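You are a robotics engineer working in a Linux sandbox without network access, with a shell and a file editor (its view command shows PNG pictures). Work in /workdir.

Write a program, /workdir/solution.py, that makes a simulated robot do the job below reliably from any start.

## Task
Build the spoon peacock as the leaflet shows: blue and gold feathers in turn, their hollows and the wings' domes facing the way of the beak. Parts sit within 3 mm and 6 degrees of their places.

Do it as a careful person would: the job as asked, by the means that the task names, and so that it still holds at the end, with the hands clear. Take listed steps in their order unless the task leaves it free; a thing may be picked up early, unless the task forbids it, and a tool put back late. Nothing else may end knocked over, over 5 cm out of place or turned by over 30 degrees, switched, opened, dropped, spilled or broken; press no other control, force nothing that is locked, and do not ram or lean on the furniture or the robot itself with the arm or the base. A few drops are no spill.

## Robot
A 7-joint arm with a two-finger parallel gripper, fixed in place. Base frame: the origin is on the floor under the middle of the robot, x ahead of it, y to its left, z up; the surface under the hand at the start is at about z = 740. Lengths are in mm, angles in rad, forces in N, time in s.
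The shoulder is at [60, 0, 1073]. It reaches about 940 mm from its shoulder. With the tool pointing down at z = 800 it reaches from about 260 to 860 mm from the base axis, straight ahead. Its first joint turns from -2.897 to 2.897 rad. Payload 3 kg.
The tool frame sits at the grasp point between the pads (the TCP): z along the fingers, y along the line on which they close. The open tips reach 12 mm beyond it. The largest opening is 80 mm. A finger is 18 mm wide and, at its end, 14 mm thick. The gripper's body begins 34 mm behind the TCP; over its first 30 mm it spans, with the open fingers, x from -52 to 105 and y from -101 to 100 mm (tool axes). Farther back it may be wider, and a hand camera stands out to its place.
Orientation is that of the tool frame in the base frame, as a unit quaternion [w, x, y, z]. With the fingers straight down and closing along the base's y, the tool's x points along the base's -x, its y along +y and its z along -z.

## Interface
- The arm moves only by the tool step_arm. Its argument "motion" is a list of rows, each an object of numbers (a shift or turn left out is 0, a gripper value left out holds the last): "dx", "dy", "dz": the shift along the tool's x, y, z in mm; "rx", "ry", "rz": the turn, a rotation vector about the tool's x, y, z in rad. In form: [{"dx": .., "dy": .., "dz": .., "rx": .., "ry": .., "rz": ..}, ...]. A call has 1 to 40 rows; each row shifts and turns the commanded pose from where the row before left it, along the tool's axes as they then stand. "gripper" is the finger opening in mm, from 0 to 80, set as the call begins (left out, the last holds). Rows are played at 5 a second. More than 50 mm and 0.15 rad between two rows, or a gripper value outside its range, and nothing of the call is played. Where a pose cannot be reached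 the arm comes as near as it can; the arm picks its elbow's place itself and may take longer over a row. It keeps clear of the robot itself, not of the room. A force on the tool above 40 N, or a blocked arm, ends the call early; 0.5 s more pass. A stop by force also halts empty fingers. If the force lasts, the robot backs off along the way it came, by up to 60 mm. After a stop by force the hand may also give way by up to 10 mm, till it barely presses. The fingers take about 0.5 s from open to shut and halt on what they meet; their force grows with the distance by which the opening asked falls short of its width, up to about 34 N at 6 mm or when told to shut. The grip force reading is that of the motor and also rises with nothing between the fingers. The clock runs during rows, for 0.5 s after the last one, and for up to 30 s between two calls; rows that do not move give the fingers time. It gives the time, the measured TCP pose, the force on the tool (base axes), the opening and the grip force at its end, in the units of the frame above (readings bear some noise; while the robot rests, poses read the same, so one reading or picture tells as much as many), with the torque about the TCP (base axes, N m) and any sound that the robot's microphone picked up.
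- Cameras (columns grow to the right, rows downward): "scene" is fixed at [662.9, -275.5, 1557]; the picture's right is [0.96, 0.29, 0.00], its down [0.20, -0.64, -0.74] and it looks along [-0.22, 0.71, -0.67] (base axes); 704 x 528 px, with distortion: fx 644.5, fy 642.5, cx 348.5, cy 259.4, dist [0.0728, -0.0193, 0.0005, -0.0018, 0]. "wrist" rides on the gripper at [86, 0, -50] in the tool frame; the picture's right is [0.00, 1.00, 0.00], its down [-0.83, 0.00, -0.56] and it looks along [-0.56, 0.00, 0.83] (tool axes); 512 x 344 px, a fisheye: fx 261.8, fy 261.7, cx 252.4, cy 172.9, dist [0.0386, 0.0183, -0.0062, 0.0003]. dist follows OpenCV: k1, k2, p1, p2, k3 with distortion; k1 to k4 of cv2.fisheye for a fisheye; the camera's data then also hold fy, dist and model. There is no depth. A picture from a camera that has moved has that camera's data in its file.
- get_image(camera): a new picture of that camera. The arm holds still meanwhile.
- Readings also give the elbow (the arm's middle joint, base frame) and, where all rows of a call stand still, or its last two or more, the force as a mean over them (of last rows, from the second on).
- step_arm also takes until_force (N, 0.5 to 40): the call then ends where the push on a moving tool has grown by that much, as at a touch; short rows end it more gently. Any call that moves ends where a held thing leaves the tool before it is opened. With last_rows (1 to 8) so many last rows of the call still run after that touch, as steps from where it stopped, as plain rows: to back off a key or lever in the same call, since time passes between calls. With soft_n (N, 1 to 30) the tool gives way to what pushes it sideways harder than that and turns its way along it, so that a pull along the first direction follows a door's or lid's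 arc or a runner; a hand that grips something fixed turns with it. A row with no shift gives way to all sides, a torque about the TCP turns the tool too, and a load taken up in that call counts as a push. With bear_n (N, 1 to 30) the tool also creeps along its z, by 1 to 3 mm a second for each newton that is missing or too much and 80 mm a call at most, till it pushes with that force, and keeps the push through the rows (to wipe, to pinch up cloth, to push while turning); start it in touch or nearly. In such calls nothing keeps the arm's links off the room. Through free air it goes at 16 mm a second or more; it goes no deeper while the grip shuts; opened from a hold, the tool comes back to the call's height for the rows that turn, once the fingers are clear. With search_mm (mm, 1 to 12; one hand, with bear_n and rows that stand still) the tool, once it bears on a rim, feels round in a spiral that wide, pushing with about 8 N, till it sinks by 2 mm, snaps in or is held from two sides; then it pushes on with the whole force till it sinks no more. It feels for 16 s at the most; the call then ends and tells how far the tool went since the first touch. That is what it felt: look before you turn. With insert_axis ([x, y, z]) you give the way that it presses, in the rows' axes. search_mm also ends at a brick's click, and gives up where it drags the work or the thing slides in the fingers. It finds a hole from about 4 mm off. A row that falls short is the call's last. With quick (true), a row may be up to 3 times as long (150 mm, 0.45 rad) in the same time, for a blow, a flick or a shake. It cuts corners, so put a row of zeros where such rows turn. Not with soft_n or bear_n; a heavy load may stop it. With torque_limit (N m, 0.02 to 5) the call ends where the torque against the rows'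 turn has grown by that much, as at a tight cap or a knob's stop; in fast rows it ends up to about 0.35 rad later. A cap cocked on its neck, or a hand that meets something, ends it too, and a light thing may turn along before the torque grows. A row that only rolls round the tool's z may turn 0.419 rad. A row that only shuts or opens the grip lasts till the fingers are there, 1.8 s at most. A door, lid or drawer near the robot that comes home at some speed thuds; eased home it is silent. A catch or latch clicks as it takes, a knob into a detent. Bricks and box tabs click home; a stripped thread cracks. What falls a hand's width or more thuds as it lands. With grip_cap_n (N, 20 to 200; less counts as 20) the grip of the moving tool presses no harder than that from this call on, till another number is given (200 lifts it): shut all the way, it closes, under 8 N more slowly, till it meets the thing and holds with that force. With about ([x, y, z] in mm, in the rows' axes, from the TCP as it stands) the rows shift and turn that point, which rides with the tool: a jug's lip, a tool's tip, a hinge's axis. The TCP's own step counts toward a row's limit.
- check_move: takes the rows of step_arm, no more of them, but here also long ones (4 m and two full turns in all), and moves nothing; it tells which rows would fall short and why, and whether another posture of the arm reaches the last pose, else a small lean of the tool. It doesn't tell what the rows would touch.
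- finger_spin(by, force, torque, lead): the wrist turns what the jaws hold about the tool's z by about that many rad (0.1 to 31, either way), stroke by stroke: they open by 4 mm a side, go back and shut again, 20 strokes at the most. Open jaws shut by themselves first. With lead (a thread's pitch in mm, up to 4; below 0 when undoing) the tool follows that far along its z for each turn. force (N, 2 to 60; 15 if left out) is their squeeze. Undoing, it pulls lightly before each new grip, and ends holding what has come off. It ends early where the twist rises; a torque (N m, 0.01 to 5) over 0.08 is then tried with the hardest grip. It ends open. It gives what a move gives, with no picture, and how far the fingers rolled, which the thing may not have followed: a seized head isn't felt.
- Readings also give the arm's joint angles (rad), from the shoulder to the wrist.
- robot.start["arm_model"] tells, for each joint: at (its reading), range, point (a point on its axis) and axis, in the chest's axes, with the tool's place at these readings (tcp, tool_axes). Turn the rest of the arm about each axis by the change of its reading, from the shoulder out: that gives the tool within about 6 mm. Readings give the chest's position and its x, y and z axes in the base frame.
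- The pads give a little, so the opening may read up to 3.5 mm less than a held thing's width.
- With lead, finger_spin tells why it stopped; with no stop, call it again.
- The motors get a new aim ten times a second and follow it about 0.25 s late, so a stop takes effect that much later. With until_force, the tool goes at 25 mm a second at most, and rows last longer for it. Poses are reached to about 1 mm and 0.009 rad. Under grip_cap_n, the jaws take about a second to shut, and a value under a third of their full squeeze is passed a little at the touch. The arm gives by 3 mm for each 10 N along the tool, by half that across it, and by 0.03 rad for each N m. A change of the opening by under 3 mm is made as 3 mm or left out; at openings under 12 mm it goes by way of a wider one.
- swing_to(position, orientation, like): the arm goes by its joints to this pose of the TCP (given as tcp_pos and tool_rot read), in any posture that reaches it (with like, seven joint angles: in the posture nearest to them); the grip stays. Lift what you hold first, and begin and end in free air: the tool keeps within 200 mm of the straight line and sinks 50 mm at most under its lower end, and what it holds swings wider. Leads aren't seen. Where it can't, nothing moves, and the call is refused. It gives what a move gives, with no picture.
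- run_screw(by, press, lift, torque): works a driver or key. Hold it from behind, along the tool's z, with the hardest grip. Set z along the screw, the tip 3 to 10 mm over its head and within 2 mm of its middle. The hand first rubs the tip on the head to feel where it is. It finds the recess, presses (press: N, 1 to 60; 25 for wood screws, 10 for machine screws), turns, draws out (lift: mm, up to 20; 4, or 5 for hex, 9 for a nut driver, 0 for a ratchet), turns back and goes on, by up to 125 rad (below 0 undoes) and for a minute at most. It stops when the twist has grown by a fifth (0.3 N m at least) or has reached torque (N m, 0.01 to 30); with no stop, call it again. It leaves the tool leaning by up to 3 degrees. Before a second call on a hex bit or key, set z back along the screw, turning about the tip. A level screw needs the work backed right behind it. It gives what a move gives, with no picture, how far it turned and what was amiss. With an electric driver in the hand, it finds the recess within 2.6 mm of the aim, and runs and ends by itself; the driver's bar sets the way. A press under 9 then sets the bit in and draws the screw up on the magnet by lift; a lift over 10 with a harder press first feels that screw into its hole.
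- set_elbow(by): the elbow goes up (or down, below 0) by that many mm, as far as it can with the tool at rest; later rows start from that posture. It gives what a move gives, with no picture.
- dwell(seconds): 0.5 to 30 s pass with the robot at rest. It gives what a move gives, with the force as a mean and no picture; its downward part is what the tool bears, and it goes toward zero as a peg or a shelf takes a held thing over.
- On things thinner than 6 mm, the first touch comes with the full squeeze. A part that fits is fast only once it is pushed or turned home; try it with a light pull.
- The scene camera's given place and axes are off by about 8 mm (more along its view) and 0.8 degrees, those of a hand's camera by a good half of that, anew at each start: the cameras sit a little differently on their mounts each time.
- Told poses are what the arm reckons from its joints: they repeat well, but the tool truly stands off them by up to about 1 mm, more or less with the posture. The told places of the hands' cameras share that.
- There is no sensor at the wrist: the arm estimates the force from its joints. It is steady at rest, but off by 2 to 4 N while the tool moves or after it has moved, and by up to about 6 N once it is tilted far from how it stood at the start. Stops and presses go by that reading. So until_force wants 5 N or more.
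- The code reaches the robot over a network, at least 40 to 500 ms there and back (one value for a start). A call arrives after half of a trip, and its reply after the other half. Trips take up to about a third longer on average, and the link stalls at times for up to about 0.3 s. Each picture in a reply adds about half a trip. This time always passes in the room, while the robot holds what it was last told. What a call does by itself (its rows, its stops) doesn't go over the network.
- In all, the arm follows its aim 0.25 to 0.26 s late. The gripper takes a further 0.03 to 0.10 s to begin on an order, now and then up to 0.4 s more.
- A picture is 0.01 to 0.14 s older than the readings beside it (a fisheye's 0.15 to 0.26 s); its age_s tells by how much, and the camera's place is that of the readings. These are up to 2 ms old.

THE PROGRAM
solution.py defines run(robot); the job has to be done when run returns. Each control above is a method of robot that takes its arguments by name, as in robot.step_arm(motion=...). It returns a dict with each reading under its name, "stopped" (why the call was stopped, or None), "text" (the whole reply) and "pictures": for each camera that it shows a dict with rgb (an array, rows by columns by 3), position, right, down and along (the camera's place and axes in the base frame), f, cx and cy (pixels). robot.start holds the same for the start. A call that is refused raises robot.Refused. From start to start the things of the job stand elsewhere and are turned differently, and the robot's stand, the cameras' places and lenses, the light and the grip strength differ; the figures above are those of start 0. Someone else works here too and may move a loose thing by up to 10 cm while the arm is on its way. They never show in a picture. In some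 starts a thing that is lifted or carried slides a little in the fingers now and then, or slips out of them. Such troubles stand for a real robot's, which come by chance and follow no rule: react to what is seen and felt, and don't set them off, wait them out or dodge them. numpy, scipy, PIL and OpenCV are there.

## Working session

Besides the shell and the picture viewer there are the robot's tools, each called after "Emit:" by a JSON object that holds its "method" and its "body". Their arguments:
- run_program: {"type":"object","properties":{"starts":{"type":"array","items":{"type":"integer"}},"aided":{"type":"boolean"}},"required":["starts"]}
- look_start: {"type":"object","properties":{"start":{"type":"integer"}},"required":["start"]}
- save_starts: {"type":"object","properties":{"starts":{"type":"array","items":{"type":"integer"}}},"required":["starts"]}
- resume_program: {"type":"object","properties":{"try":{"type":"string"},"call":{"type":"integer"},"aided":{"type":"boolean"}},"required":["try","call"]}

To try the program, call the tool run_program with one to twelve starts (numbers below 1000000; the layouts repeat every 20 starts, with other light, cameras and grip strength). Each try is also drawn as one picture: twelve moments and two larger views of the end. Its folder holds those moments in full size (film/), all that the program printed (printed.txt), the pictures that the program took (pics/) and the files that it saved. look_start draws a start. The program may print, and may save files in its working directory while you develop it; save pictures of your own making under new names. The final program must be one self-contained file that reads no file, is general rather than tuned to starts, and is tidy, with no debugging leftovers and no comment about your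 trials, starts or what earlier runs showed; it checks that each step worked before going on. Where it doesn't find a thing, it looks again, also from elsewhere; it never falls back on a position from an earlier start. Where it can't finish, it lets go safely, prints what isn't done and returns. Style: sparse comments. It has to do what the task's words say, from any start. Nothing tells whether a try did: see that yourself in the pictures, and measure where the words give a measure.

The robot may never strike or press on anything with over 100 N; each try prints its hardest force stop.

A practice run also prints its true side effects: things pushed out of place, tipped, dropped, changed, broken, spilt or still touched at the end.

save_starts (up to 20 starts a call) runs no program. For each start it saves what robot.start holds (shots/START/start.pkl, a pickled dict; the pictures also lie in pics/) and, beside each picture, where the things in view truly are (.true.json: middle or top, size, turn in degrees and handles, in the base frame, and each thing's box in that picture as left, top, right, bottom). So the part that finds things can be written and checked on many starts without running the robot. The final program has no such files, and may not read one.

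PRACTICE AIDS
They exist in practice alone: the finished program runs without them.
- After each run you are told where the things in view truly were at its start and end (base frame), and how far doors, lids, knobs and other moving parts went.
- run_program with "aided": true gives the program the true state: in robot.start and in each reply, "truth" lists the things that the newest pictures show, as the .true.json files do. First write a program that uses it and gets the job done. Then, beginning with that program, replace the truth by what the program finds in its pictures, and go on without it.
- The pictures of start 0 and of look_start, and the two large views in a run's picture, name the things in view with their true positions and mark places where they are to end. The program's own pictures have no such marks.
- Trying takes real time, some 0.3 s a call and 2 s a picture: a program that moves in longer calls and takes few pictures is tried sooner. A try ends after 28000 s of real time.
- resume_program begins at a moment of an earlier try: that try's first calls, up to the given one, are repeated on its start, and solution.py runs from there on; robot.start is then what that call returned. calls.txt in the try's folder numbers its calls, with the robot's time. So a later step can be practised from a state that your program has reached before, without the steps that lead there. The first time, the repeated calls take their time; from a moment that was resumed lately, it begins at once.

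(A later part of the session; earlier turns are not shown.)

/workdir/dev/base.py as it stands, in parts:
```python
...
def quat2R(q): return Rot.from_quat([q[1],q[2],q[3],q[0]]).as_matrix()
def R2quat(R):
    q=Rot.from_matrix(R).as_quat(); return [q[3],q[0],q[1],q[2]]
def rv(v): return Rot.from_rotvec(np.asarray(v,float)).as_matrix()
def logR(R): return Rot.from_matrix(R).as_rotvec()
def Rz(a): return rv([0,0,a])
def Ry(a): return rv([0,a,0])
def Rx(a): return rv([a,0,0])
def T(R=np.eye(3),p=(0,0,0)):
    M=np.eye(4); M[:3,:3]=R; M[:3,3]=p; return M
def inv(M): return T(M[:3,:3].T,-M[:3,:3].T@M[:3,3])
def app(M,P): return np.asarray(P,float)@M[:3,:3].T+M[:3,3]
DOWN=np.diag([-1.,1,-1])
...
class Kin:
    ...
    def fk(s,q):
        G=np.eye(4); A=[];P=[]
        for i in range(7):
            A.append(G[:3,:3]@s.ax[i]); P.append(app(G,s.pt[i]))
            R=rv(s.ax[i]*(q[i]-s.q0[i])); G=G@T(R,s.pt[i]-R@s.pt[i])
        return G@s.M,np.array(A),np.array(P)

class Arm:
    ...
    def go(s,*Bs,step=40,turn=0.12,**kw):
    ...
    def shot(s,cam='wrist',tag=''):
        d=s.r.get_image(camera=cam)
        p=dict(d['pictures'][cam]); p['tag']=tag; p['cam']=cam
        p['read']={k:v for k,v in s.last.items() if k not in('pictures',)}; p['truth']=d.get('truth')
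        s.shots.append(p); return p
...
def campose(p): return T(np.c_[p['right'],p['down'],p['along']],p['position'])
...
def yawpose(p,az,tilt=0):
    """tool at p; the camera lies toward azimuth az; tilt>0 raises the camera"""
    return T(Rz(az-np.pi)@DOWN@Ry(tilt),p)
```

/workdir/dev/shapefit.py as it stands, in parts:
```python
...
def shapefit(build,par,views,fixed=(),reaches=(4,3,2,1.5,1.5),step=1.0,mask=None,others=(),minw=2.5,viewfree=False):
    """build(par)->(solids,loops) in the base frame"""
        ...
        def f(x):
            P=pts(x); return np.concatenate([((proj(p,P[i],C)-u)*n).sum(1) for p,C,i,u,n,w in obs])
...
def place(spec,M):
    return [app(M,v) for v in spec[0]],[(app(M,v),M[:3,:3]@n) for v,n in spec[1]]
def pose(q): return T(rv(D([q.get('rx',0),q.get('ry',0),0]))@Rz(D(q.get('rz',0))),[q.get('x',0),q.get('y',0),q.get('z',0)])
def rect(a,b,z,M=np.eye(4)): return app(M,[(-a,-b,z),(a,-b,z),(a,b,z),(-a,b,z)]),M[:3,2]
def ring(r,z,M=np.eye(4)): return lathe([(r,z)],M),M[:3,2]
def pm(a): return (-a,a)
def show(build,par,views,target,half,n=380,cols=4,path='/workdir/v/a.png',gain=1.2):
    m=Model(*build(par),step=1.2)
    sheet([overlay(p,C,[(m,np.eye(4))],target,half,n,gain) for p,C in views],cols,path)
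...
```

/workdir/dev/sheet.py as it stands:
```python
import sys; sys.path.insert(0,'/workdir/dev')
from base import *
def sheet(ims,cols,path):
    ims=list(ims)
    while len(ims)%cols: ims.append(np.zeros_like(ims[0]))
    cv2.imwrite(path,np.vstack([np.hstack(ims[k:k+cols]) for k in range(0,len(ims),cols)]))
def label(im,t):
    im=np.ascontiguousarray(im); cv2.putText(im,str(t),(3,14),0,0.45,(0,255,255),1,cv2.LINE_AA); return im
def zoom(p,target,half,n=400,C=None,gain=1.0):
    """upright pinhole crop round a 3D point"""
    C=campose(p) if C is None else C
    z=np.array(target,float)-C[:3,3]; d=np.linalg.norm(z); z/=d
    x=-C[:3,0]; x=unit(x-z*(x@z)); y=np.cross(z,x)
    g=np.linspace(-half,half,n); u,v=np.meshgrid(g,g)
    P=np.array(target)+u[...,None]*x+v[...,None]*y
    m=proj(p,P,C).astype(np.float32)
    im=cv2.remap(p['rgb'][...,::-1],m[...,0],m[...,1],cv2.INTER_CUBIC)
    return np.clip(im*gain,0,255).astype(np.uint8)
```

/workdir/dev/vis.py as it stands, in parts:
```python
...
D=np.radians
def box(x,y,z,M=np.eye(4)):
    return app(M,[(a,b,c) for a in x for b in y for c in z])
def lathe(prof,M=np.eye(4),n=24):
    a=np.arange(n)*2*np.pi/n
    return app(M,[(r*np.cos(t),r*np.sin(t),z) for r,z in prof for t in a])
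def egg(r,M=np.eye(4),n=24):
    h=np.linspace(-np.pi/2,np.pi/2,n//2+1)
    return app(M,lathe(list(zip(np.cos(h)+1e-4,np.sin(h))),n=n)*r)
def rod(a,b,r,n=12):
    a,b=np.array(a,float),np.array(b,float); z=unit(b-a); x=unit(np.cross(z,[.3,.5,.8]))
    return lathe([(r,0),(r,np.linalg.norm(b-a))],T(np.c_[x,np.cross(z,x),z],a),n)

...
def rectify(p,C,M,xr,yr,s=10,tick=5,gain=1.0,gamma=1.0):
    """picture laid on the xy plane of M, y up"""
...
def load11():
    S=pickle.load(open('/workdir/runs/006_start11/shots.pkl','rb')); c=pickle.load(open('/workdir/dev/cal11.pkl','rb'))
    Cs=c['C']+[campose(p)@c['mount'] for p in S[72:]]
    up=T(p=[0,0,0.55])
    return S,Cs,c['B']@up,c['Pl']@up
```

View /workdir/v/a.png

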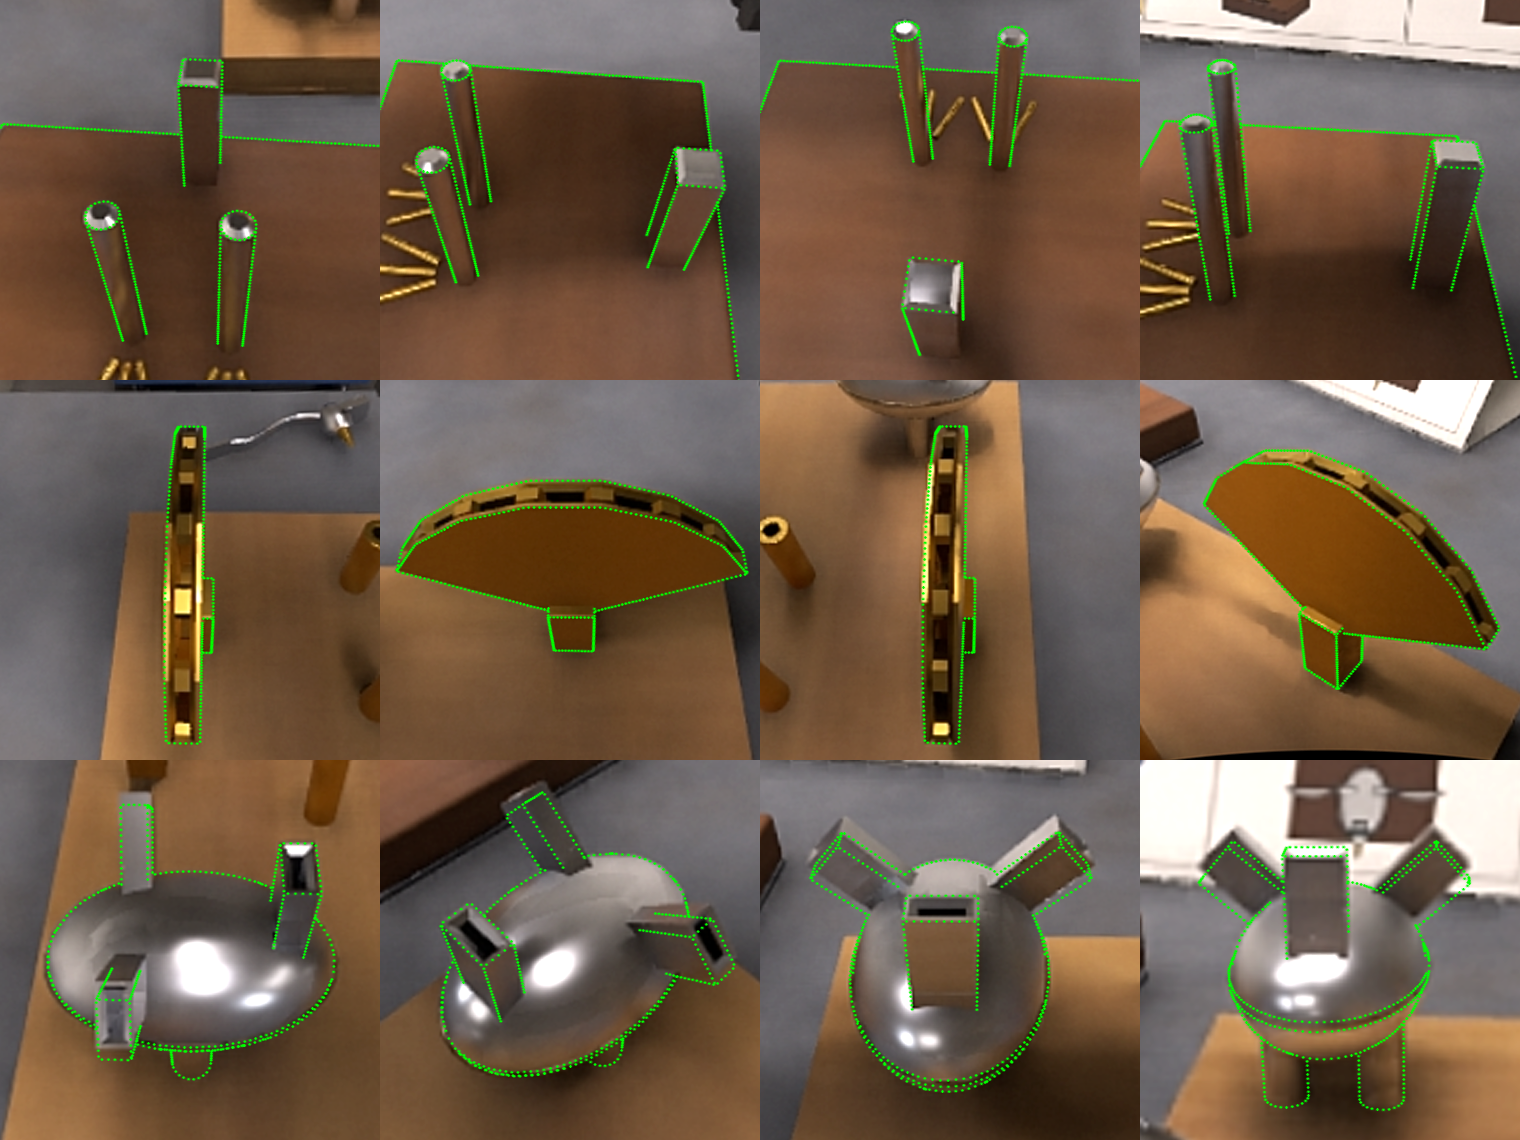

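```bash
cd /workdir; cat > /tmp/t.py <<'E'
import sys; sys.path.insert(0,'/workdir/dev')
from shapefit import *
S,C,B,Pl=load11(); mask=pickle.load(open('dev/cal11.pkl','rb'))['mask']
V=list(zip(S,C))
def body(q):
    so=[egg([q['ea'],q['eb'],q['ec']],T(p=[0,0,q['ez']]),n=32),app(T(p=[0,0,q['ez']]),lathe([(1,-q['bh']),(1,q['bh'])],n=32)*[q['ba'],q['bb'],1])]
    so+=[box(pm(q['na']),pm(q['nb']),(55,q['nh']),T(p=[0,q['ny'],0]))]
    for s in(-1,1):
        M=T(Ry(s*D(q['wt'])),[s*q['wx'],q['wy'],q['wz']]); so+=[box(pm(q['wa']),pm(q['wb']),(-25,0),M)]
        so+=[lathe([(q['lr'],q['l0']),(q['lr'],50)],T(p=[s*12,q['ly'],0]))]
    return place((so,[]),B@T(p=[-65,50,0])@pose(q))
q=shapefit(body,dict(x=0,y=0,rx=0,ry=0,rz=0,ea=23,eb=34.5,ec=18,ez=56,bh=1,ba=23.5,bb=34.6,na=6.3,nb=3.3,nh=90,ny=-21.5,wt=46,wx=28,wy=12,wz=83,wa=6.3,wb=3.3,lr=5.5,l0=20,ly=0),V[:24]+V[36:48]+V[60:63],fixed=('x','y','rx','ry','rz'),mask=mask,reaches=(3,3,2,1.5,1.5))
show(body,q,[V[i] for i in(0,3,9,45)],app(B,[-65,50,60]),45,path='v/p.png')
def bowl(q,z0):
    a=np.arange(32)*np.pi/16; so=[]
    for k in (1,.9,.7,.4):
        s,c=k*np.sin(a),k*np.cos(a)
        so+=[np.c_[q['w']*s*(1-q['e']*c),0*a+q['by']+q['d']*(1-k*k),z0+q['bz']+q['l']*c]]
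    return np.vstack(so+[so[0]-[0,np.sign(q['d'])*q['th'],0]])
def wing(q):
    out=[]
    for j,x in enumerate((-75,-20)):
        M=B@T(p=[x,-70,4])@pose(dict(x=q[f'x{j}'],y=q[f'y{j}'],rx=q[f'rx{j}'],ry=q[f'ry{j}'],rz=q[f'rz{j}']))
        out+=[app(M,bowl(q,0)),box(pm(q['ta']),pm(1.1),(16,28),M)]
    return out,[]
q=shapefit(wing,dict(x0=0,y0=0,rx0=2.5,ry0=0,rz0=0,x1=0,y1=0,rx1=2.5,ry1=0,rz1=0,w=18,e=.14,by=0,d=-7,bz=53.5,l=28,th=.8,ta=4),V[36:60]+V[:6],mask=mask,fixed=('y0','y1'),reaches=(4,3,2,1.5,1.5))
show(wing,q,[V[i] for i in(36,37,43,45)],app(B,[-45,-70,50]),50,path='v/f.png')
def crest(q):
    so=[box(pm(q['ta']),pm(q['tb']),(16,q['th']))]
    for s in(-1,0,1):
        e=[s*q['bx'],0,q['bz'] if s else q['cz']]; so+=[rod([s*q['r0'],0,26],e,q['rr']),egg([q['br']]*3,T(p=e),n=16)]
    so=[app(B@T(p=[30,-70,4])@pose(q),v) for v in so]
    for x in (20,70): so+=[lathe([(q['tr'],20),(q['tr'],q['tt'])],B@T(p=[x+q[f'x{x}'],5+q[f'y{x}'],0]),n=32)]
    return so,[ring(q['ti'],q['tt'],B@T(p=[x+q[f'x{x}'],5+q[f'y{x}'],0])) for x in (20,70)]+[rect(q['sa'],q['sb'],20,B@T(p=[q['sx'],q['sy'],0]))]
q=shapefit(crest,dict(x=0,y=0,rx=1,ry=0,rz=0,ta=4,tb=1.1,th=27,bx=11,bz=45.7,cz=48,r0=2.7,rr=1.1,br=2.3,tr=6,tt=54,ti=3.5,x20=0,y20=0,x70=0,y70=0,sa=4.4,sb=1.5,sx=80,sy=-70),V[12:60],mask=mask,reaches=(6,4,3,2,1.5,1.5))
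show(crest,q,[V[i] for i in(26,48,50,57)],app(B,[50,-45,30]),50,path='v/b.png')
cv2.imwrite('v/a.png',np.vstack([cv2.imread(f'v/{c}.png') for c in 'pfb']))
E
time python3 /tmp/t.py
```

```text
16821 0.34 ea=22.93 eb=34.77 ec=17.92 ez=56.25 bh=1.19 ba=23.59 bb=34.75 na=6.31 nb=3.48 nh=90.09 ny=-21.85 wt=44.83 wx=28.26 wy=12.14 wz=82.51 wa=6.31 wb=3.46 lr=5.54 l0=20.32 ly=0.05
10427 0.4 x0=0.21 rx0=2.51 ry0=-0.28 rz0=0.06 x1=0.13 rx1=2.48 ry1=-0.15 rz1=-0.10 w=18.13 e=0.15 by=0.18 d=-8.88 bz=52.80 l=29.11 th=0.50 ta=4.01
19184 0.19 x=0.09 y=0.27 rx=1.59 ry=-0.07 rz=0.05 ta=3.97 tb=1.29 th=28.02 bx=10.96 bz=46.08 cz=48.06 r0=2.10 rr=1.11 br=2.47 tr=5.84 tt=53.82 ti=3.09 x20=0.02 y20=0.15 x70=0.03 y70=0.10 sa=4.51 sb=1.59 sx=79.90 sy=-69.90
real	0m9.572s
user	0m15.860s
sys	0m0.321s
```

View /workdir/v/a.png

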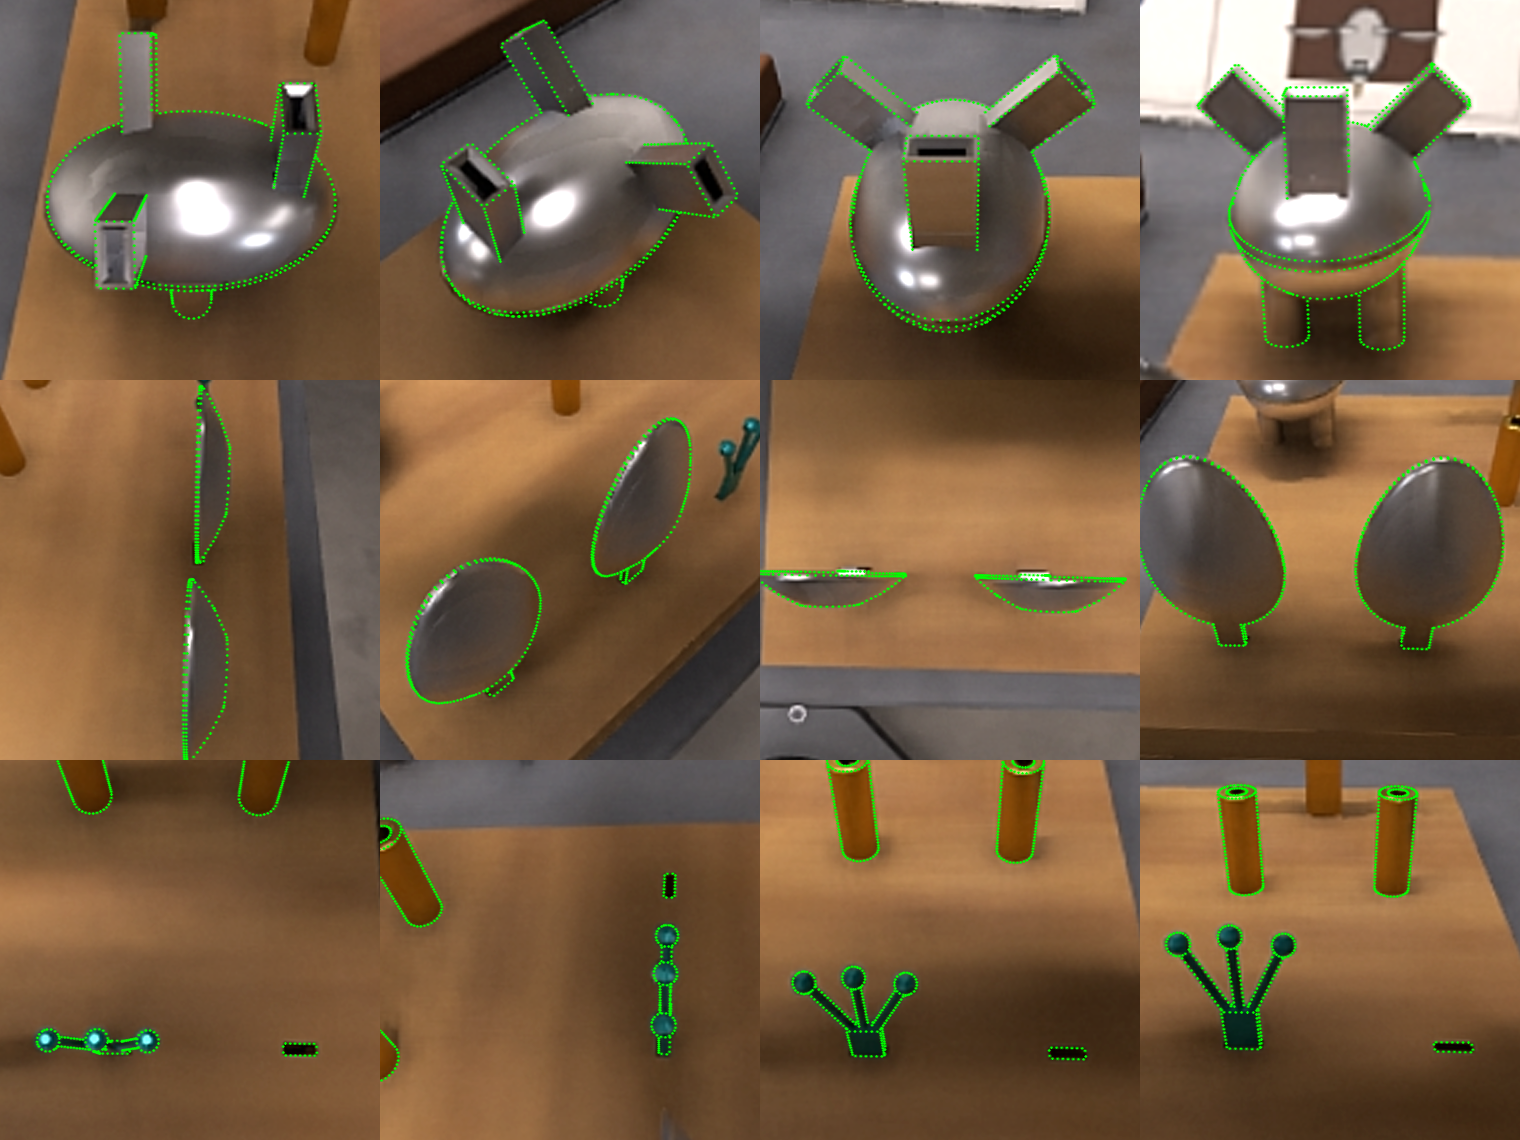

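```bash
cd /workdir; cat > /tmp/t.py <<'E'
import sys; sys.path.insert(0,'/workdir/dev')
from shapefit import *
S,C,B,Pl=load11(); mask=pickle.load(open('dev/cal11.pkl','rb'))['mask']
V=list(zip(S,C))
K=T(Rz(D(-67)),[293,524,740.5])@T(p=[0,39,0])
def rack(q): return place(([box(pm(q['a']),pm(q['b']),(0,q['h']))],[]),K@pose(q))
q=shapefit(rack,dict(x=0,y=0,rz=0,a=100,b=65,h=20),V[77:],mask=mask,reaches=(14,10,6,4,3,2,1.5))
K=K@pose(q); qr=q
def bowl(q,z0):
    a=np.arange(32)*np.pi/16; so=[]
    for k in (1,.85,.6,.3):
        s,c=k*np.sin(a),k*np.cos(a)
        so+=[np.c_[q['w']*s*(1-q['e']*c),0*a+q['by']+q['d']*(1-k*k),z0+q['bz']+q['l']*c]]
    return np.vstack(so+[so[0]-[0,np.sign(q['d'])*q['th'],0]])
PL=[(x,-40) for x in(-50,0,50)]+[(x,40) for x in(-75,-25,25,75)]
def feather(q):
    out=[box(pm(qr['a']),pm(qr['b']),(0,qr['h']),K)]
    for j,(x,y) in enumerate(PL):
        M=K@T(p=[x+q['ox'],y+q['oy'],4])@pose(dict(rx=q[f'rx{j}'],ry=q[f'ry{j}']))
        out+=[app(M,bowl(q,0)),np.vstack([rect(q['ta'],q['tb'],10,M)[0],rect(q['tc'],q['tb'],q['tt'],M)[0]])]
    return out,[]
q=dict(ox=0,oy=0,w=13.7,e=.12,by=0,d=5,bz=112,l=24,th=.6,ta=4,tc=2.3,tb=1.1,tt=91)
for j in range(7): q[f'rx{j}']=-2.5 if False else 0; q[f'ry{j}']=0
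import itertools
for rx in (-2.5,2.5):
    for j in range(7): q[f'rx{j}']=rx
    q1=shapefit(feather,q,V[77:],mask=mask,reaches=(6,4,3,2,1.5),step=2)
    if rx<0: qq=q1
show(feather,qq,[V[i] for i in(77,80,82,83)],app(K,[40,-30,90]),65,path='v/p.png')
N=T(Rz(D(177)),[682,23,747])@T(Rz(D(90)))
print(N)
r=lambda i,M,xr,yr,s=8,**k: label(rectify(S[i],C[i],M,xr,yr,s,gamma=.7,**k),i)
M=T(Rz(D(-93-20)),[682,23,747])
cv2.imwrite('v/a.png',np.vstack([cv2.imread('v/p.png'),np.hstack([r(75,M,(-60,60),(-30,30),6.33)[:,:760],r(76,M,(-60,60),(-30,30),6.33)[:,:760]]),np.hstack([r(73,M,(-60,60),(-30,30),6.33)[:,:760],r(74,M,(-60,60),(-30,30),6.33)[:,:760]])]))
E
time python3 /tmp/t.py
```

```text
4319 0.14 x=0.72 y=-3.95 rz=0.11 a=99.91 b=64.96 h=19.71
8566 0.18 ox=0.08 oy=-0.43 w=14.04 e=0.16 by=-0.34 d=3.20 bz=111.96 l=23.99 th=0.16 ta=4.62 tc=2.36 tb=1.23 tt=90.51 rx0=-3.15 ry0=0.03 rx1=-3.16 ry1=-0.01 rx2=-3.16 ry2=-0.08 rx3=-3.13 ry3=0.03 rx4=-3.19 ry4=-0.03 rx5=-3.28 ry5=-0.09 rx6=-3.18 ry6=-0.09
5980 0.3 ox=0.02 oy=1.57 w=13.33 e=-0.02 by=-1.64 d=5.29 bz=111.53 l=24.62 th=0.55 ta=4.91 tc=2.32 tb=0.49 tt=91.04? rx0=2.35 ry0=-0.20 rx1=2.54 ry1=0.49 rx2=2.43 ry2=0.18 rx3=2.33 ry3=0.98 rx4=1.85 ry4=0.96 rx5=-0.24 ry5=0.30 rx6=-0.93 ry6=-0.10
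[[ -0.052   0.999   0.    682.   ]
 [ -0.999  -0.052   0.     23.   ]
 [  0.      0.      1.    747.   ]
 [  0.      0.      0.      1.   ]]
real	0m5.970s
user	0m10.727s
sys	0m0.220s
```

View /workdir/v/a.png

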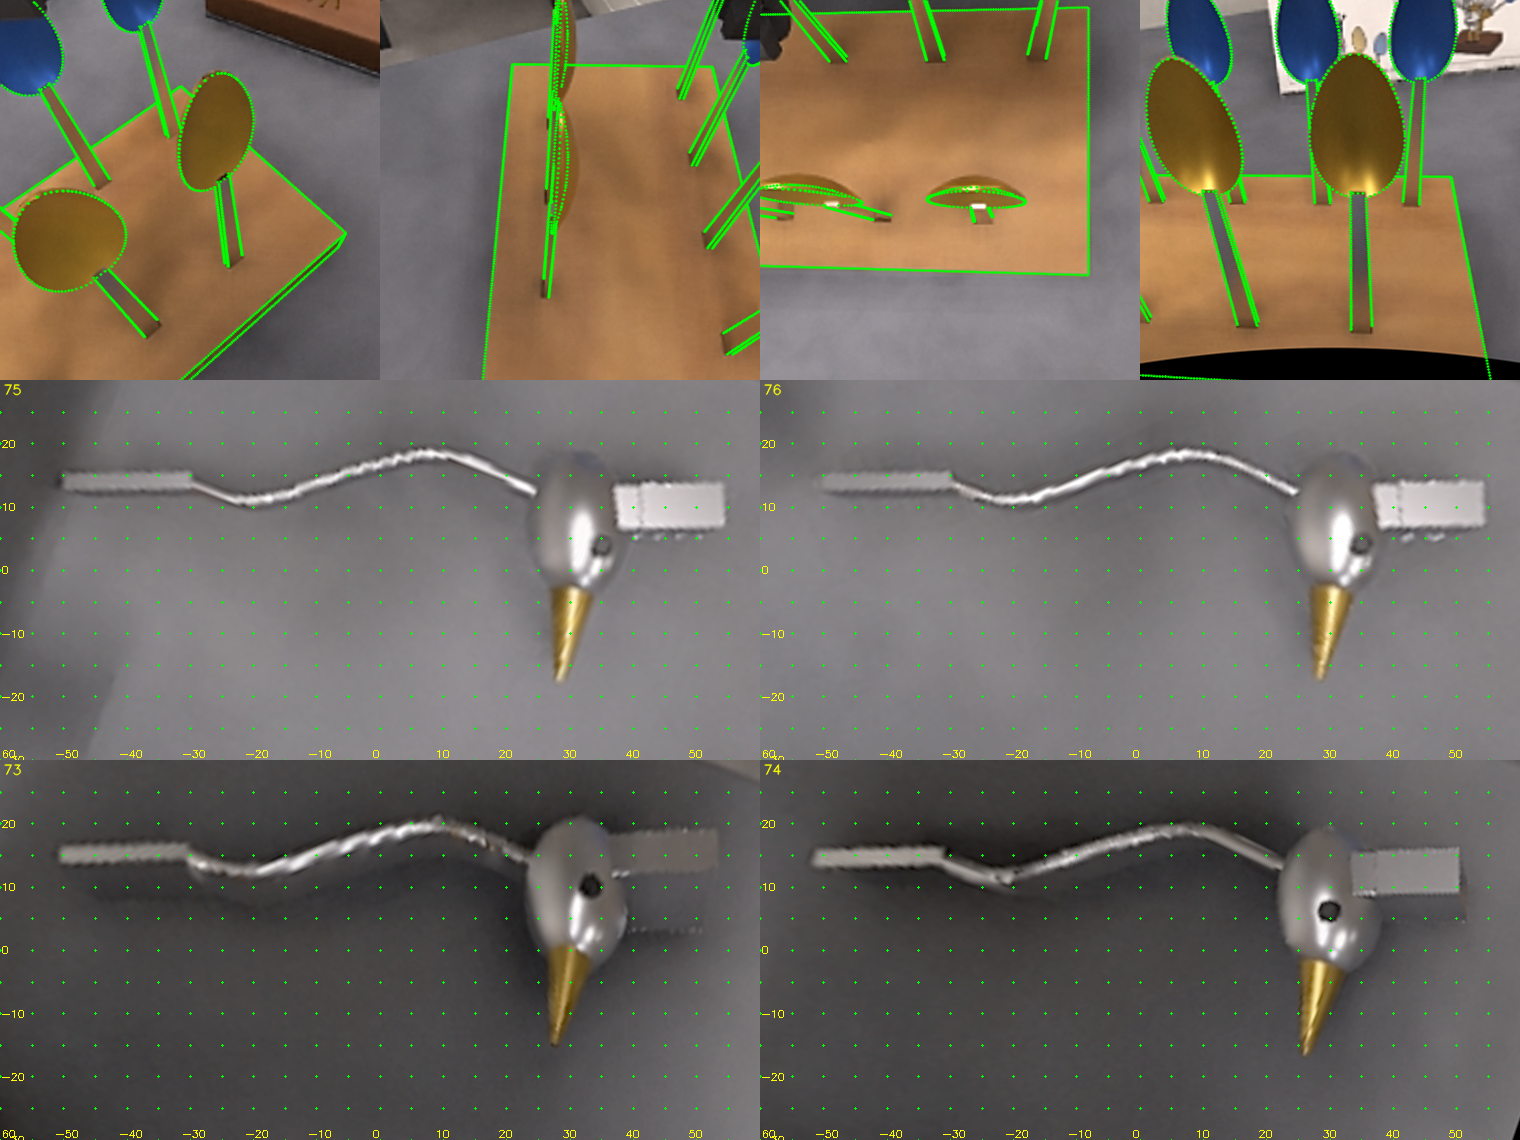

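```bash
cd /workdir
cat > solution.py <<'E'
import sys; sys.path.insert(0,'/workdir/dev')
from vis import *
def run(robot):
    a=Arm(robot); c=robot.start['pictures']['scene']; C=campose(c)
    P=a.cmd.copy(); P[2,3]=1150; a.go(P)
    t=app(C,[-60,20,560]); print(t)
    az0=np.arctan2(-C[1,2],-C[0,2])
    # hand seen from four sides, leaning so that the view is square on
    for k,(roll,g) in enumerate(((0,80),(90,80),(90,3),(180,3),(180,40),(-90,40),(-90,40))):
        lean=0.55 if k<6 else 0
        R=rv(np.array([np.sin(az0),-np.cos(az0),0])*lean)@Rz(az0-np.pi)@DOWN@Rz(-D(roll))
        q=robot.swing_to(position=[float(v) for v in t],orientation=[float(v) for v in R2quat(R)])
        a.last=robot.step_arm(motion=[{}]*3,gripper=g)
        print(a.last['tcp_pos'],a.last['joint angles'])
        a.shot('scene'); a.shot('wrist')
    pickle.dump(a.shots,open('shots.pkl','wb'))
E
```

```text
(no output)
```

Emit:
{"method": "run_program", "body": {"starts": [0]}}

```text
start 0: the program ran to its end; ended at 35 s after 29 calls; force stops 0; side effects: none; picture: runs/007_start0/film.png
truly, at the start (base frame, mm): peacock plinth middle [395.0, 388.0, 780.0], turned -53.0 degrees; tail fan middle [695.0, 269.0, 803.0], turned -45.0 degrees; blue feather middle [201.0, 720.0, 812.0], turned -41.0 degrees; gold feather middle [167.0, 643.0, 812.0], turned -41.0 degrees; blue feather middle [239.0, 687.0, 812.0], turned -41.0 degrees; gold feather middle [205.0, 610.0, 812.0], turned -41.0 degrees; blue feather middle [276.0, 654.0, 812.0], turned -41.0 degrees; gold feather middle [243.0, 577.0, 812.0], turned -41.0 degrees; blue feather middle [314.0, 621.0, 812.0], turned -41.0 degrees; leg tube middle [631.0, 242.0, 777.0], turned -45.0 degrees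; leg tube middle [666.0, 206.0, 777.0], turned -45.0 degrees; peacock body middle [604.0, 334.0, 795.0], turned -45.0 degrees; wing middle [507.0, 253.0, 785.0], turned -45.0 degrees; wing middle [546.0, 214.0, 785.0], turned -45.0 degrees; peacock neck middle [812.0, 304.0, 747.0], turned 104.0 degrees; crest middle [584.0, 181.0, 769.0], turned -45.0 degrees
truly, at the end (base frame, mm): peacock plinth middle [395.0, 388.0, 780.0], turned -53.0 degrees; tail fan middle [695.0, 269.0, 803.0], turned -45.0 degrees; blue feather middle [201.0, 720.0, 812.0], turned -41.0 degrees; gold feather middle [167.0, 643.0, 812.0], turned -41.0 degrees; blue feather middle [239.0, 687.0, 812.0], turned -41.0 degrees; gold feather middle [205.0, 610.0, 812.0], turned -41.0 degrees; blue feather middle [276.0, 654.0, 812.0], turned -41.0 degrees; gold feather middle [243.0, 577.0, 812.0], turned -41.0 degrees; blue feather middle [314.0, 621.0, 812.0], turned -41.0 degrees; leg tube middle [631.0, 242.0, 777.0], turned -45.0 degrees; leg tube middle [666.0, 206.0, 777.0], turned -45.0 degrees; peacock body middle [604.0, 334.0, 795.0], turned -45.0 degrees; wing middle [507.0, 253.0, 785.0], turned -45.0 degrees; wing middle [546.0, 214.0, 785.0], turned -45.0 degrees; peacock neck middle [812.0, 304.0, 747.0], turned 104.0 degrees; crest middle [584.0, 181.0, 769.0], turned -45.0 degrees
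[ 487.958   92.178 1167.386]
[487.7, 92.2, 1166.9] [0.883, -0.394, -0.379, 2.236, -0.675, 1.459, -1.182]
[487.7, 91.6, 1167.0] [1.045, -0.424, -0.51, 2.229, -0.724, 1.501, -2.712]
[487.7, 91.7, 1166.9] [1.007, -0.415, -0.48, 2.231, -0.712, 1.491, -2.723]
[487.9, 92.1, 1167.3] [-0.724, -0.709, 0.935, 2.283, 0.01, 1.218, 1.375]
[487.9, 92.1, 1167.3] [-0.724, -0.709, 0.935, 2.283, 0.01, 1.218, 1.375]
[487.6, 91.7, 1167.4] [0.298, -0.368, 0.119, 2.253, -0.515, 1.354, 0.255]
[487.6, 91.6, 1166.8] [0.532, -0.403, -0.274, 2.225, -0.112, 1.309, 0.012]
```

```bash
cd /workdir; cat > /tmp/t.py <<'E'
import sys; sys.path.insert(0,'/workdir/dev')
from vis import *
S=pickle.load(open('/workdir/runs/007_start0/shots.pkl','rb'))[::2]
ims=[]
for i in (0,1,2,3,4,5):
    p=S[i]; P=T(quat2R(p['read']['tool_rot']),p['read']['tcp_pos']); C=campose(p)
    e=app(inv(P),C[:3,3]); print(i,e)
    M=T(np.array([[0,0,1],[1,0,0],[0,-1,0.]])) if abs(e[0])>abs(e[1]) else T(np.array([[1,0,0],[0,0,1],[0,-1,0.]]))
    ims.append(label(rectify(p,C,P@M,(-125,125),(-30,220),2.05,tick=10,gamma=.75),i))
sheet(ims,3,'v/a.png')
E
python3 /tmp/t.py
```

```text
0 [ 546.658  -62.625 -123.771]
1 [  62.183  546.203 -123.909]
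2 [  61.626  546.334 -124.217]
3 [-547.263   57.834 -121.57 ]
4 [-547.263   57.834 -121.57 ]
5 [ -61.499 -546.422 -122.454]
```

View /workdir/v/a.png

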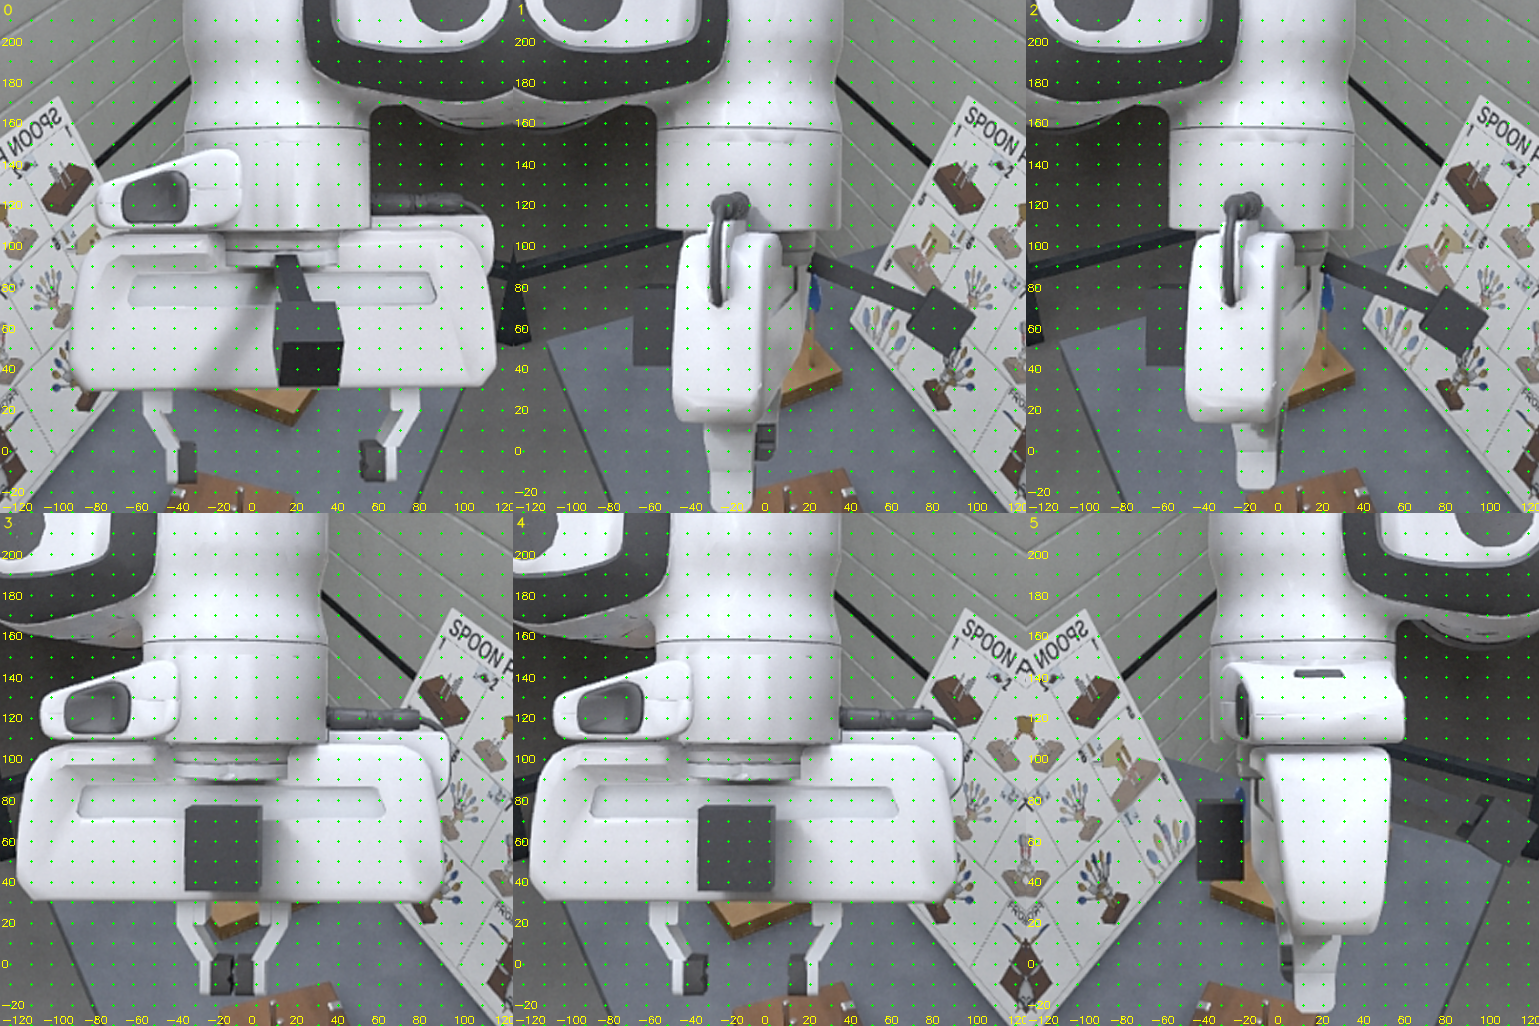

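```bash
cd /workdir; cat >> dev/base.py <<'E'

def ik(kin,G,q0,n=60):
    q=np.array(q0,float); lo,hi=kin.rng.T; mid=(lo+hi)/2; half=(hi-lo)/2
    for it in range(n):
        F,A,P=kin.fk(q); e=np.r_[(G[:3,3]-F[:3,3])/300,logR(G[:3,:3]@F[:3,:3].T)]
        J=np.vstack([np.cross(A,F[:3,3]-P).T/300,A.T]); Jp=J.T@np.linalg.inv(J@J.T+1e-3*np.eye(6))
        u=(q-mid)/half; g=-(u**5)*1.0; g[2]-=0.15*q[2]
        d=Jp@e+((np.eye(7)-Jp@J)@g if it<n-8 else 0); q=np.clip(q+d*min(1,0.4/np.abs(d).max()),lo,hi)
    return q,np.linalg.norm(e)
class Arm2(Arm):
    def __init__(s,robot):
        super().__init__(robot); s.kin=Kin(robot.start)
    def swing(s,G):
        az=np.arctan2(G[1,3],G[0,3]-60); best=None
        for j7 in (-2.5,-.8,1.2):
            q,e=ik(s.kin,G,[az,0.2,0,2,0,0.8,j7]); lo,hi=s.kin.rng.T
            m=np.minimum(q-lo,hi-q).min()-100*e
            if best is None or m>best[0]: best=(m,q)
        s.last=s.r.swing_to(position=[float(v) for v in G[:3,3]],orientation=[float(v) for v in R2quat(G[:3,:3])],like=[float(v) for v in best[1]]); s.cmd=G.copy()
        print('swing',np.round(best[0],2),best[1].round(2),np.round(s.last['joint angles'],2),(s.pose()[:3,3]-G[:3,3]).round(1))
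    def grip(s,g,**kw):
        s.last=s.r.step_arm(motion=[{}]*4,gripper=g,**kw); s.rep(f'grip {g}')
    def rep(s,tag):
        P=s.pose(); print(tag,s.last['stopped'],'err',(inv(s.cmd)@P)[:3,3].round(1),'F',s.last['force'],'M',s.last['moment'],'open',s.last['opening'],s.last['grasp_force'],[v for k,v in s.last.items() if 'sound' in k])
def up(G,h): return T(p=[0,0,h])@G
def hand(p,side=1,tilt=0):
    """in a part frame: fingers close along y, camera toward side*x, hand tilted toward +x by tilt"""
    return T(Ry(tilt)@np.diag([side,-side,-1.]),p)
def hand90(p,lean=0,side=1):
    """fingers close along x, camera in front (side 1), hand leaning to the front"""
    return T(Rx(lean)@Rz(-np.pi/2*side)@np.diag([1,-1,-1.]),p)
E
cat > solution.py <<'E'
import sys; sys.path.insert(0,'/workdir/dev')
from vis import *
def run(robot):
    a=Arm2(robot); S,C,B,Pl=load11(); del S
    K=T(Rz(D(-67)),[293,524,740.5])@T(p=[0.72,35.05,0])@T(Rz(D(.11)))
    def tr(*names):
        t=a.shot()['truth']; print([(x['name'],x['centre'],x['yaw'],x['tilt']) for x in t if any(n in x['name'] for n in names)])
    G=Pl@hand90([0,-16,68],0,-1)
    a.swing(up(G,150)); a.grip(50); a.go(G); a.rep('at pins'); a.grip(0); tr('plinth')
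    a.go(up(G,6),step=3); a.last=robot.dwell(seconds=1); a.rep('lifted'); tr('plinth')
    P2=T(Rz(D(-55)),Pl[:3,3]+[5,12,0]); G2=P2@inv(Pl)@G
    a.go(up(G2,6),turn=.06); a.rep('turned'); tr('plinth')
    a.go(G2,step=2); a.rep('down'); a.grip(50); tr('plinth'); a.go(up(G2,120))
    for az in (170,215,260): a.go(yawpose(app(P2,[0,0,130]),D(az))); a.shot(tag='plinth')
    g=hand([0,0,38],-1); F=B@T(p=[45,70,50])
    a.swing(up(F@g,100)); a.grip(24); a.go(F@g); a.shot(tag='fan pre'); a.grip(0); a.shot(tag='fan held')
    a.go(up(F@g,60),step=15); a.rep('fan up'); a.shot(tag='fan up')
    F2=P2@T(p=[0,38,68])
    a.swing(up(F2@g,100)); a.go(up(F2@g,33)); a.shot(tag='fan over')
    a.go(up(F2@g,-2),step=5,until_force=8); a.rep('fan in'); print(app(inv(F2@g),a.pose()[:3,3])); a.grip(24); tr('fan','plinth'); a.go(up(F2@g,60))
    for j,(x,ang,side) in enumerate(((50,36,-1),(0,0,-1),(-50,-36,1))):
        E=K@T(Rx(D(-3.15)),[x,-40.4,4]); g=hand([0,2.5,(116,108,122)[j]],side)
        a.swing(up(E@g,60)); a.grip(24); a.go(E@g); a.shot(tag='f pre'); a.grip(0); a.shot(tag='f held'); tr('gold')
        a.go(E@T(p=[0,0,25])@g,step=8); a.rep('f up'); a.go(up(a.cmd,110)); a.shot(tag='f up'); a.shot('scene'); tr('gold')
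        E2=lambda r: F2@T(Ry(D(ang)))@T(p=[0,0,r])@g
        a.swing(up(E2(90),40)); a.go(E2(90),E2(58)); a.shot(tag='f over'); tr('gold')
        a.go(E2(15),step=5,until_force=6); a.rep('f in'); print(app(inv(E2(0)),a.pose()[:3,3])); a.shot(tag='f in')
        a.grip(24); tr('gold','fan','plinth'); a.go(a.cmd@T(p=[0,0,-60])); a.shot(tag='f left'); a.go(up(a.cmd,40))
    pickle.dump(a.shots,open('shots.pkl','wb'))
E
```

```text
(no output)
```

Emit:
{"method": "run_program", "body": {"starts": [11], "aided": true}}

```text
start 11: the program crashed; ended at 68 s after 48 calls; force stops 1, the hardest at 75 N; side effects: peacock feather is still touched; picture: runs/008_start11/film.png
truly, at the start (base frame, mm): peacock plinth middle [484.0, 347.0, 780.0], turned -139.0 degrees; tail fan middle [635.0, 140.0, 803.0], turned -45.0 degrees; blue feather middle [337.0, 624.0, 812.0], turned -67.0 degrees; gold feather middle [273.0, 570.0, 812.0], turned -67.0 degrees; blue feather middle [356.0, 578.0, 812.0], turned -67.0 degrees; gold feather middle [293.0, 524.0, 812.0], turned -67.0 degrees; blue feather middle [376.0, 532.0, 812.0], turned -67.0 degrees; gold feather middle [312.0, 478.0, 812.0], turned -67.0 degrees; blue feather middle [396.0, 486.0, 812.0], turned -67.0 degrees; leg tube middle [571.0, 112.0, 777.0], turned -45.0 degrees; leg tube middle [606.0, 76.0, 777.0], turned -45.0 degrees; peacock body middle [543.0, 204.0, 795.0], turned -45.0 degrees; wing middle [447.0, 123.0, 785.0], turned -45.0 degrees; wing middle [486.0, 84.0, 785.0], turned -45.0 degrees; peacock neck middle [682.0, 23.0, 747.0], turned 177.0 degrees; crest middle [524.0, 51.0, 769.0], turned -45.0 degrees
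truly, at the end (base frame, mm): peacock plinth middle [490.0, 360.0, 780.0], turned -55.0 degrees; tail fan middle [640.0, 123.0, 803.0], turned -45.0 degrees; blue feather middle [337.0, 624.0, 812.0], turned -67.0 degrees; gold feather middle [273.0, 570.0, 812.0], turned -67.0 degrees; blue feather middle [356.0, 578.0, 812.0], turned -67.0 degrees; gold feather middle [293.0, 524.0, 812.0], turned -67.0 degrees; blue feather middle [376.0, 532.0, 812.0], turned -67.0 degrees; gold feather middle [314.0, 478.0, 947.0], turned -67.0 degrees; blue feather middle [396.0, 486.0, 812.0], turned -67.0 degrees; leg tube middle [577.0, 95.0, 777.0], turned -45.0 degrees; leg tube middle [612.0, 59.0, 777.0], turned -45.0 degrees; peacock body middle [548.0, 186.0, 795.0], turned -45.0 degrees; wing middle [454.0, 103.0, 785.0], turned -45.0 degrees; wing middle [492.0, 65.0, 785.0], turned -45.0 degrees; peacock neck middle [682.0, 23.0, 747.0], turned 177.0 degrees; crest middle [531.0, 34.0, 769.0], turned -45.0 degrees
g 0.99 [ 0.41  0.31 -0.18  2.05  0.08  0.79  0.98] [ 0.38  0.31 -0.15  2.04  0.07  0.79  0.99] [ 0.7  0.  -0.1]
grip 24 None err [-0.6  0.5  0.1] F [0.5, 1.0, 0.3] M [-0.04, 0.03, 0.07] open 23.9 0.0 []
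grip 0 None err [ 0.   0.1 -0. ] F [-0.3, 0.9, 0.9] M [0.09, -0.02, 0.06] open 0.0 17.8 []
fan up None err [-0.5 -0.   0.5] F [1.5, 0.3, -0.4] M [0.17, 0.1, -0.04] open 0.0 18.0 []
swing 0.61 [ 1.27  0.35 -0.61  2.01  0.27  0.85  1.47] [ 1.29  0.36 -0.63  2.01  0.27  0.86  1.47] [-0.6  0.5 -0.4]
fan in None err [-0.1  0.4 -0.2] F [0.4, 0.2, 1.3] M [-0.08, -0.15, 0.14] open 0.0 17.9 []
[-0.08   0.362  1.75 ]
grip 24 None err [-0.2  0.3 -0.4] F [0.4, 0.2, 1.2] M [-0.08, -0.16, 0.15] open 23.9 0.1 []
[('peacock plinth', [490.0, 360.0, 780.0], -55.0, 0), ('tail fan', [640.0, 123.0, 803.0], -45.0, 0)]
swing 0.37 [ 2.26  0.63 -1.26  2.15  0.78  0.99  1.71] [ 2.24  0.6  -1.23  2.15  0.74  0.96  1.73] [ 0.4 -0.2  0. ]
grip 24 None err [-0.2  0.4 -0. ] F [0.3, -0.3, -0.4] M [0.07, 0.03, -0.05] open 23.9 0.1 []
grip 0 None err [-0.   0.2  0.4] F [-0.5, 0.6, -0.7] M [-0.15, -0.15, 0.02] open 6.5 22.9 []
[('gold feather', [273.0, 570.0, 812.0], -67.0, 3), ('gold feather', [293.0, 524.0, 812.0], -67.0, 3), ('gold feather', [313.0, 478.0, 812.0], -67.0, 4)]
f up None err [ 0.3 -0.2  0.6] F [0.7, 0.5, -0.8] M [-0.12, -0.07, -0.12] open 6.5 22.7 []
[('gold feather', [273.0, 570.0, 812.0], -67.0, 3), ('gold feather', [293.0, 524.0, 812.0], -67.0, 3), ('gold feather', [314.0, 478.0, 947.0], -67.0, 4)]
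Traceback (most recent call last):
  File "solution.py", line 26, in run
    a.swing(up(E2(90),40)); a.go(E2(90),E2(58)); a.shot(tag='f over'); tr('gold')
    ~~~~~~~^^^^^^^^^^^^^^^
  File "/workdir/dev/base.py", line 114, in swing
    s.last=s.r.swing_to(position=[float(v) for v in G[:3,3]],orientation=[float(v) for v in R2quat(G[:3,:3])],like=[float(v) for v in best[1]]); s.cmd=G.copy()
           ~~~~~~~~~~~~^^^^^^^^^^^^^^^^^^^^^^^^^^^^^^^^^^^^^^^^^^^^^^^^^^^^^^^^^^^^^^^^^^^^^^^^^^^^^^^^^^^^^^^^^^^^^^^^^^^^^^^^^^^^^^^^^^^^^^^^
Refused: it found no way there; nothing moved
```

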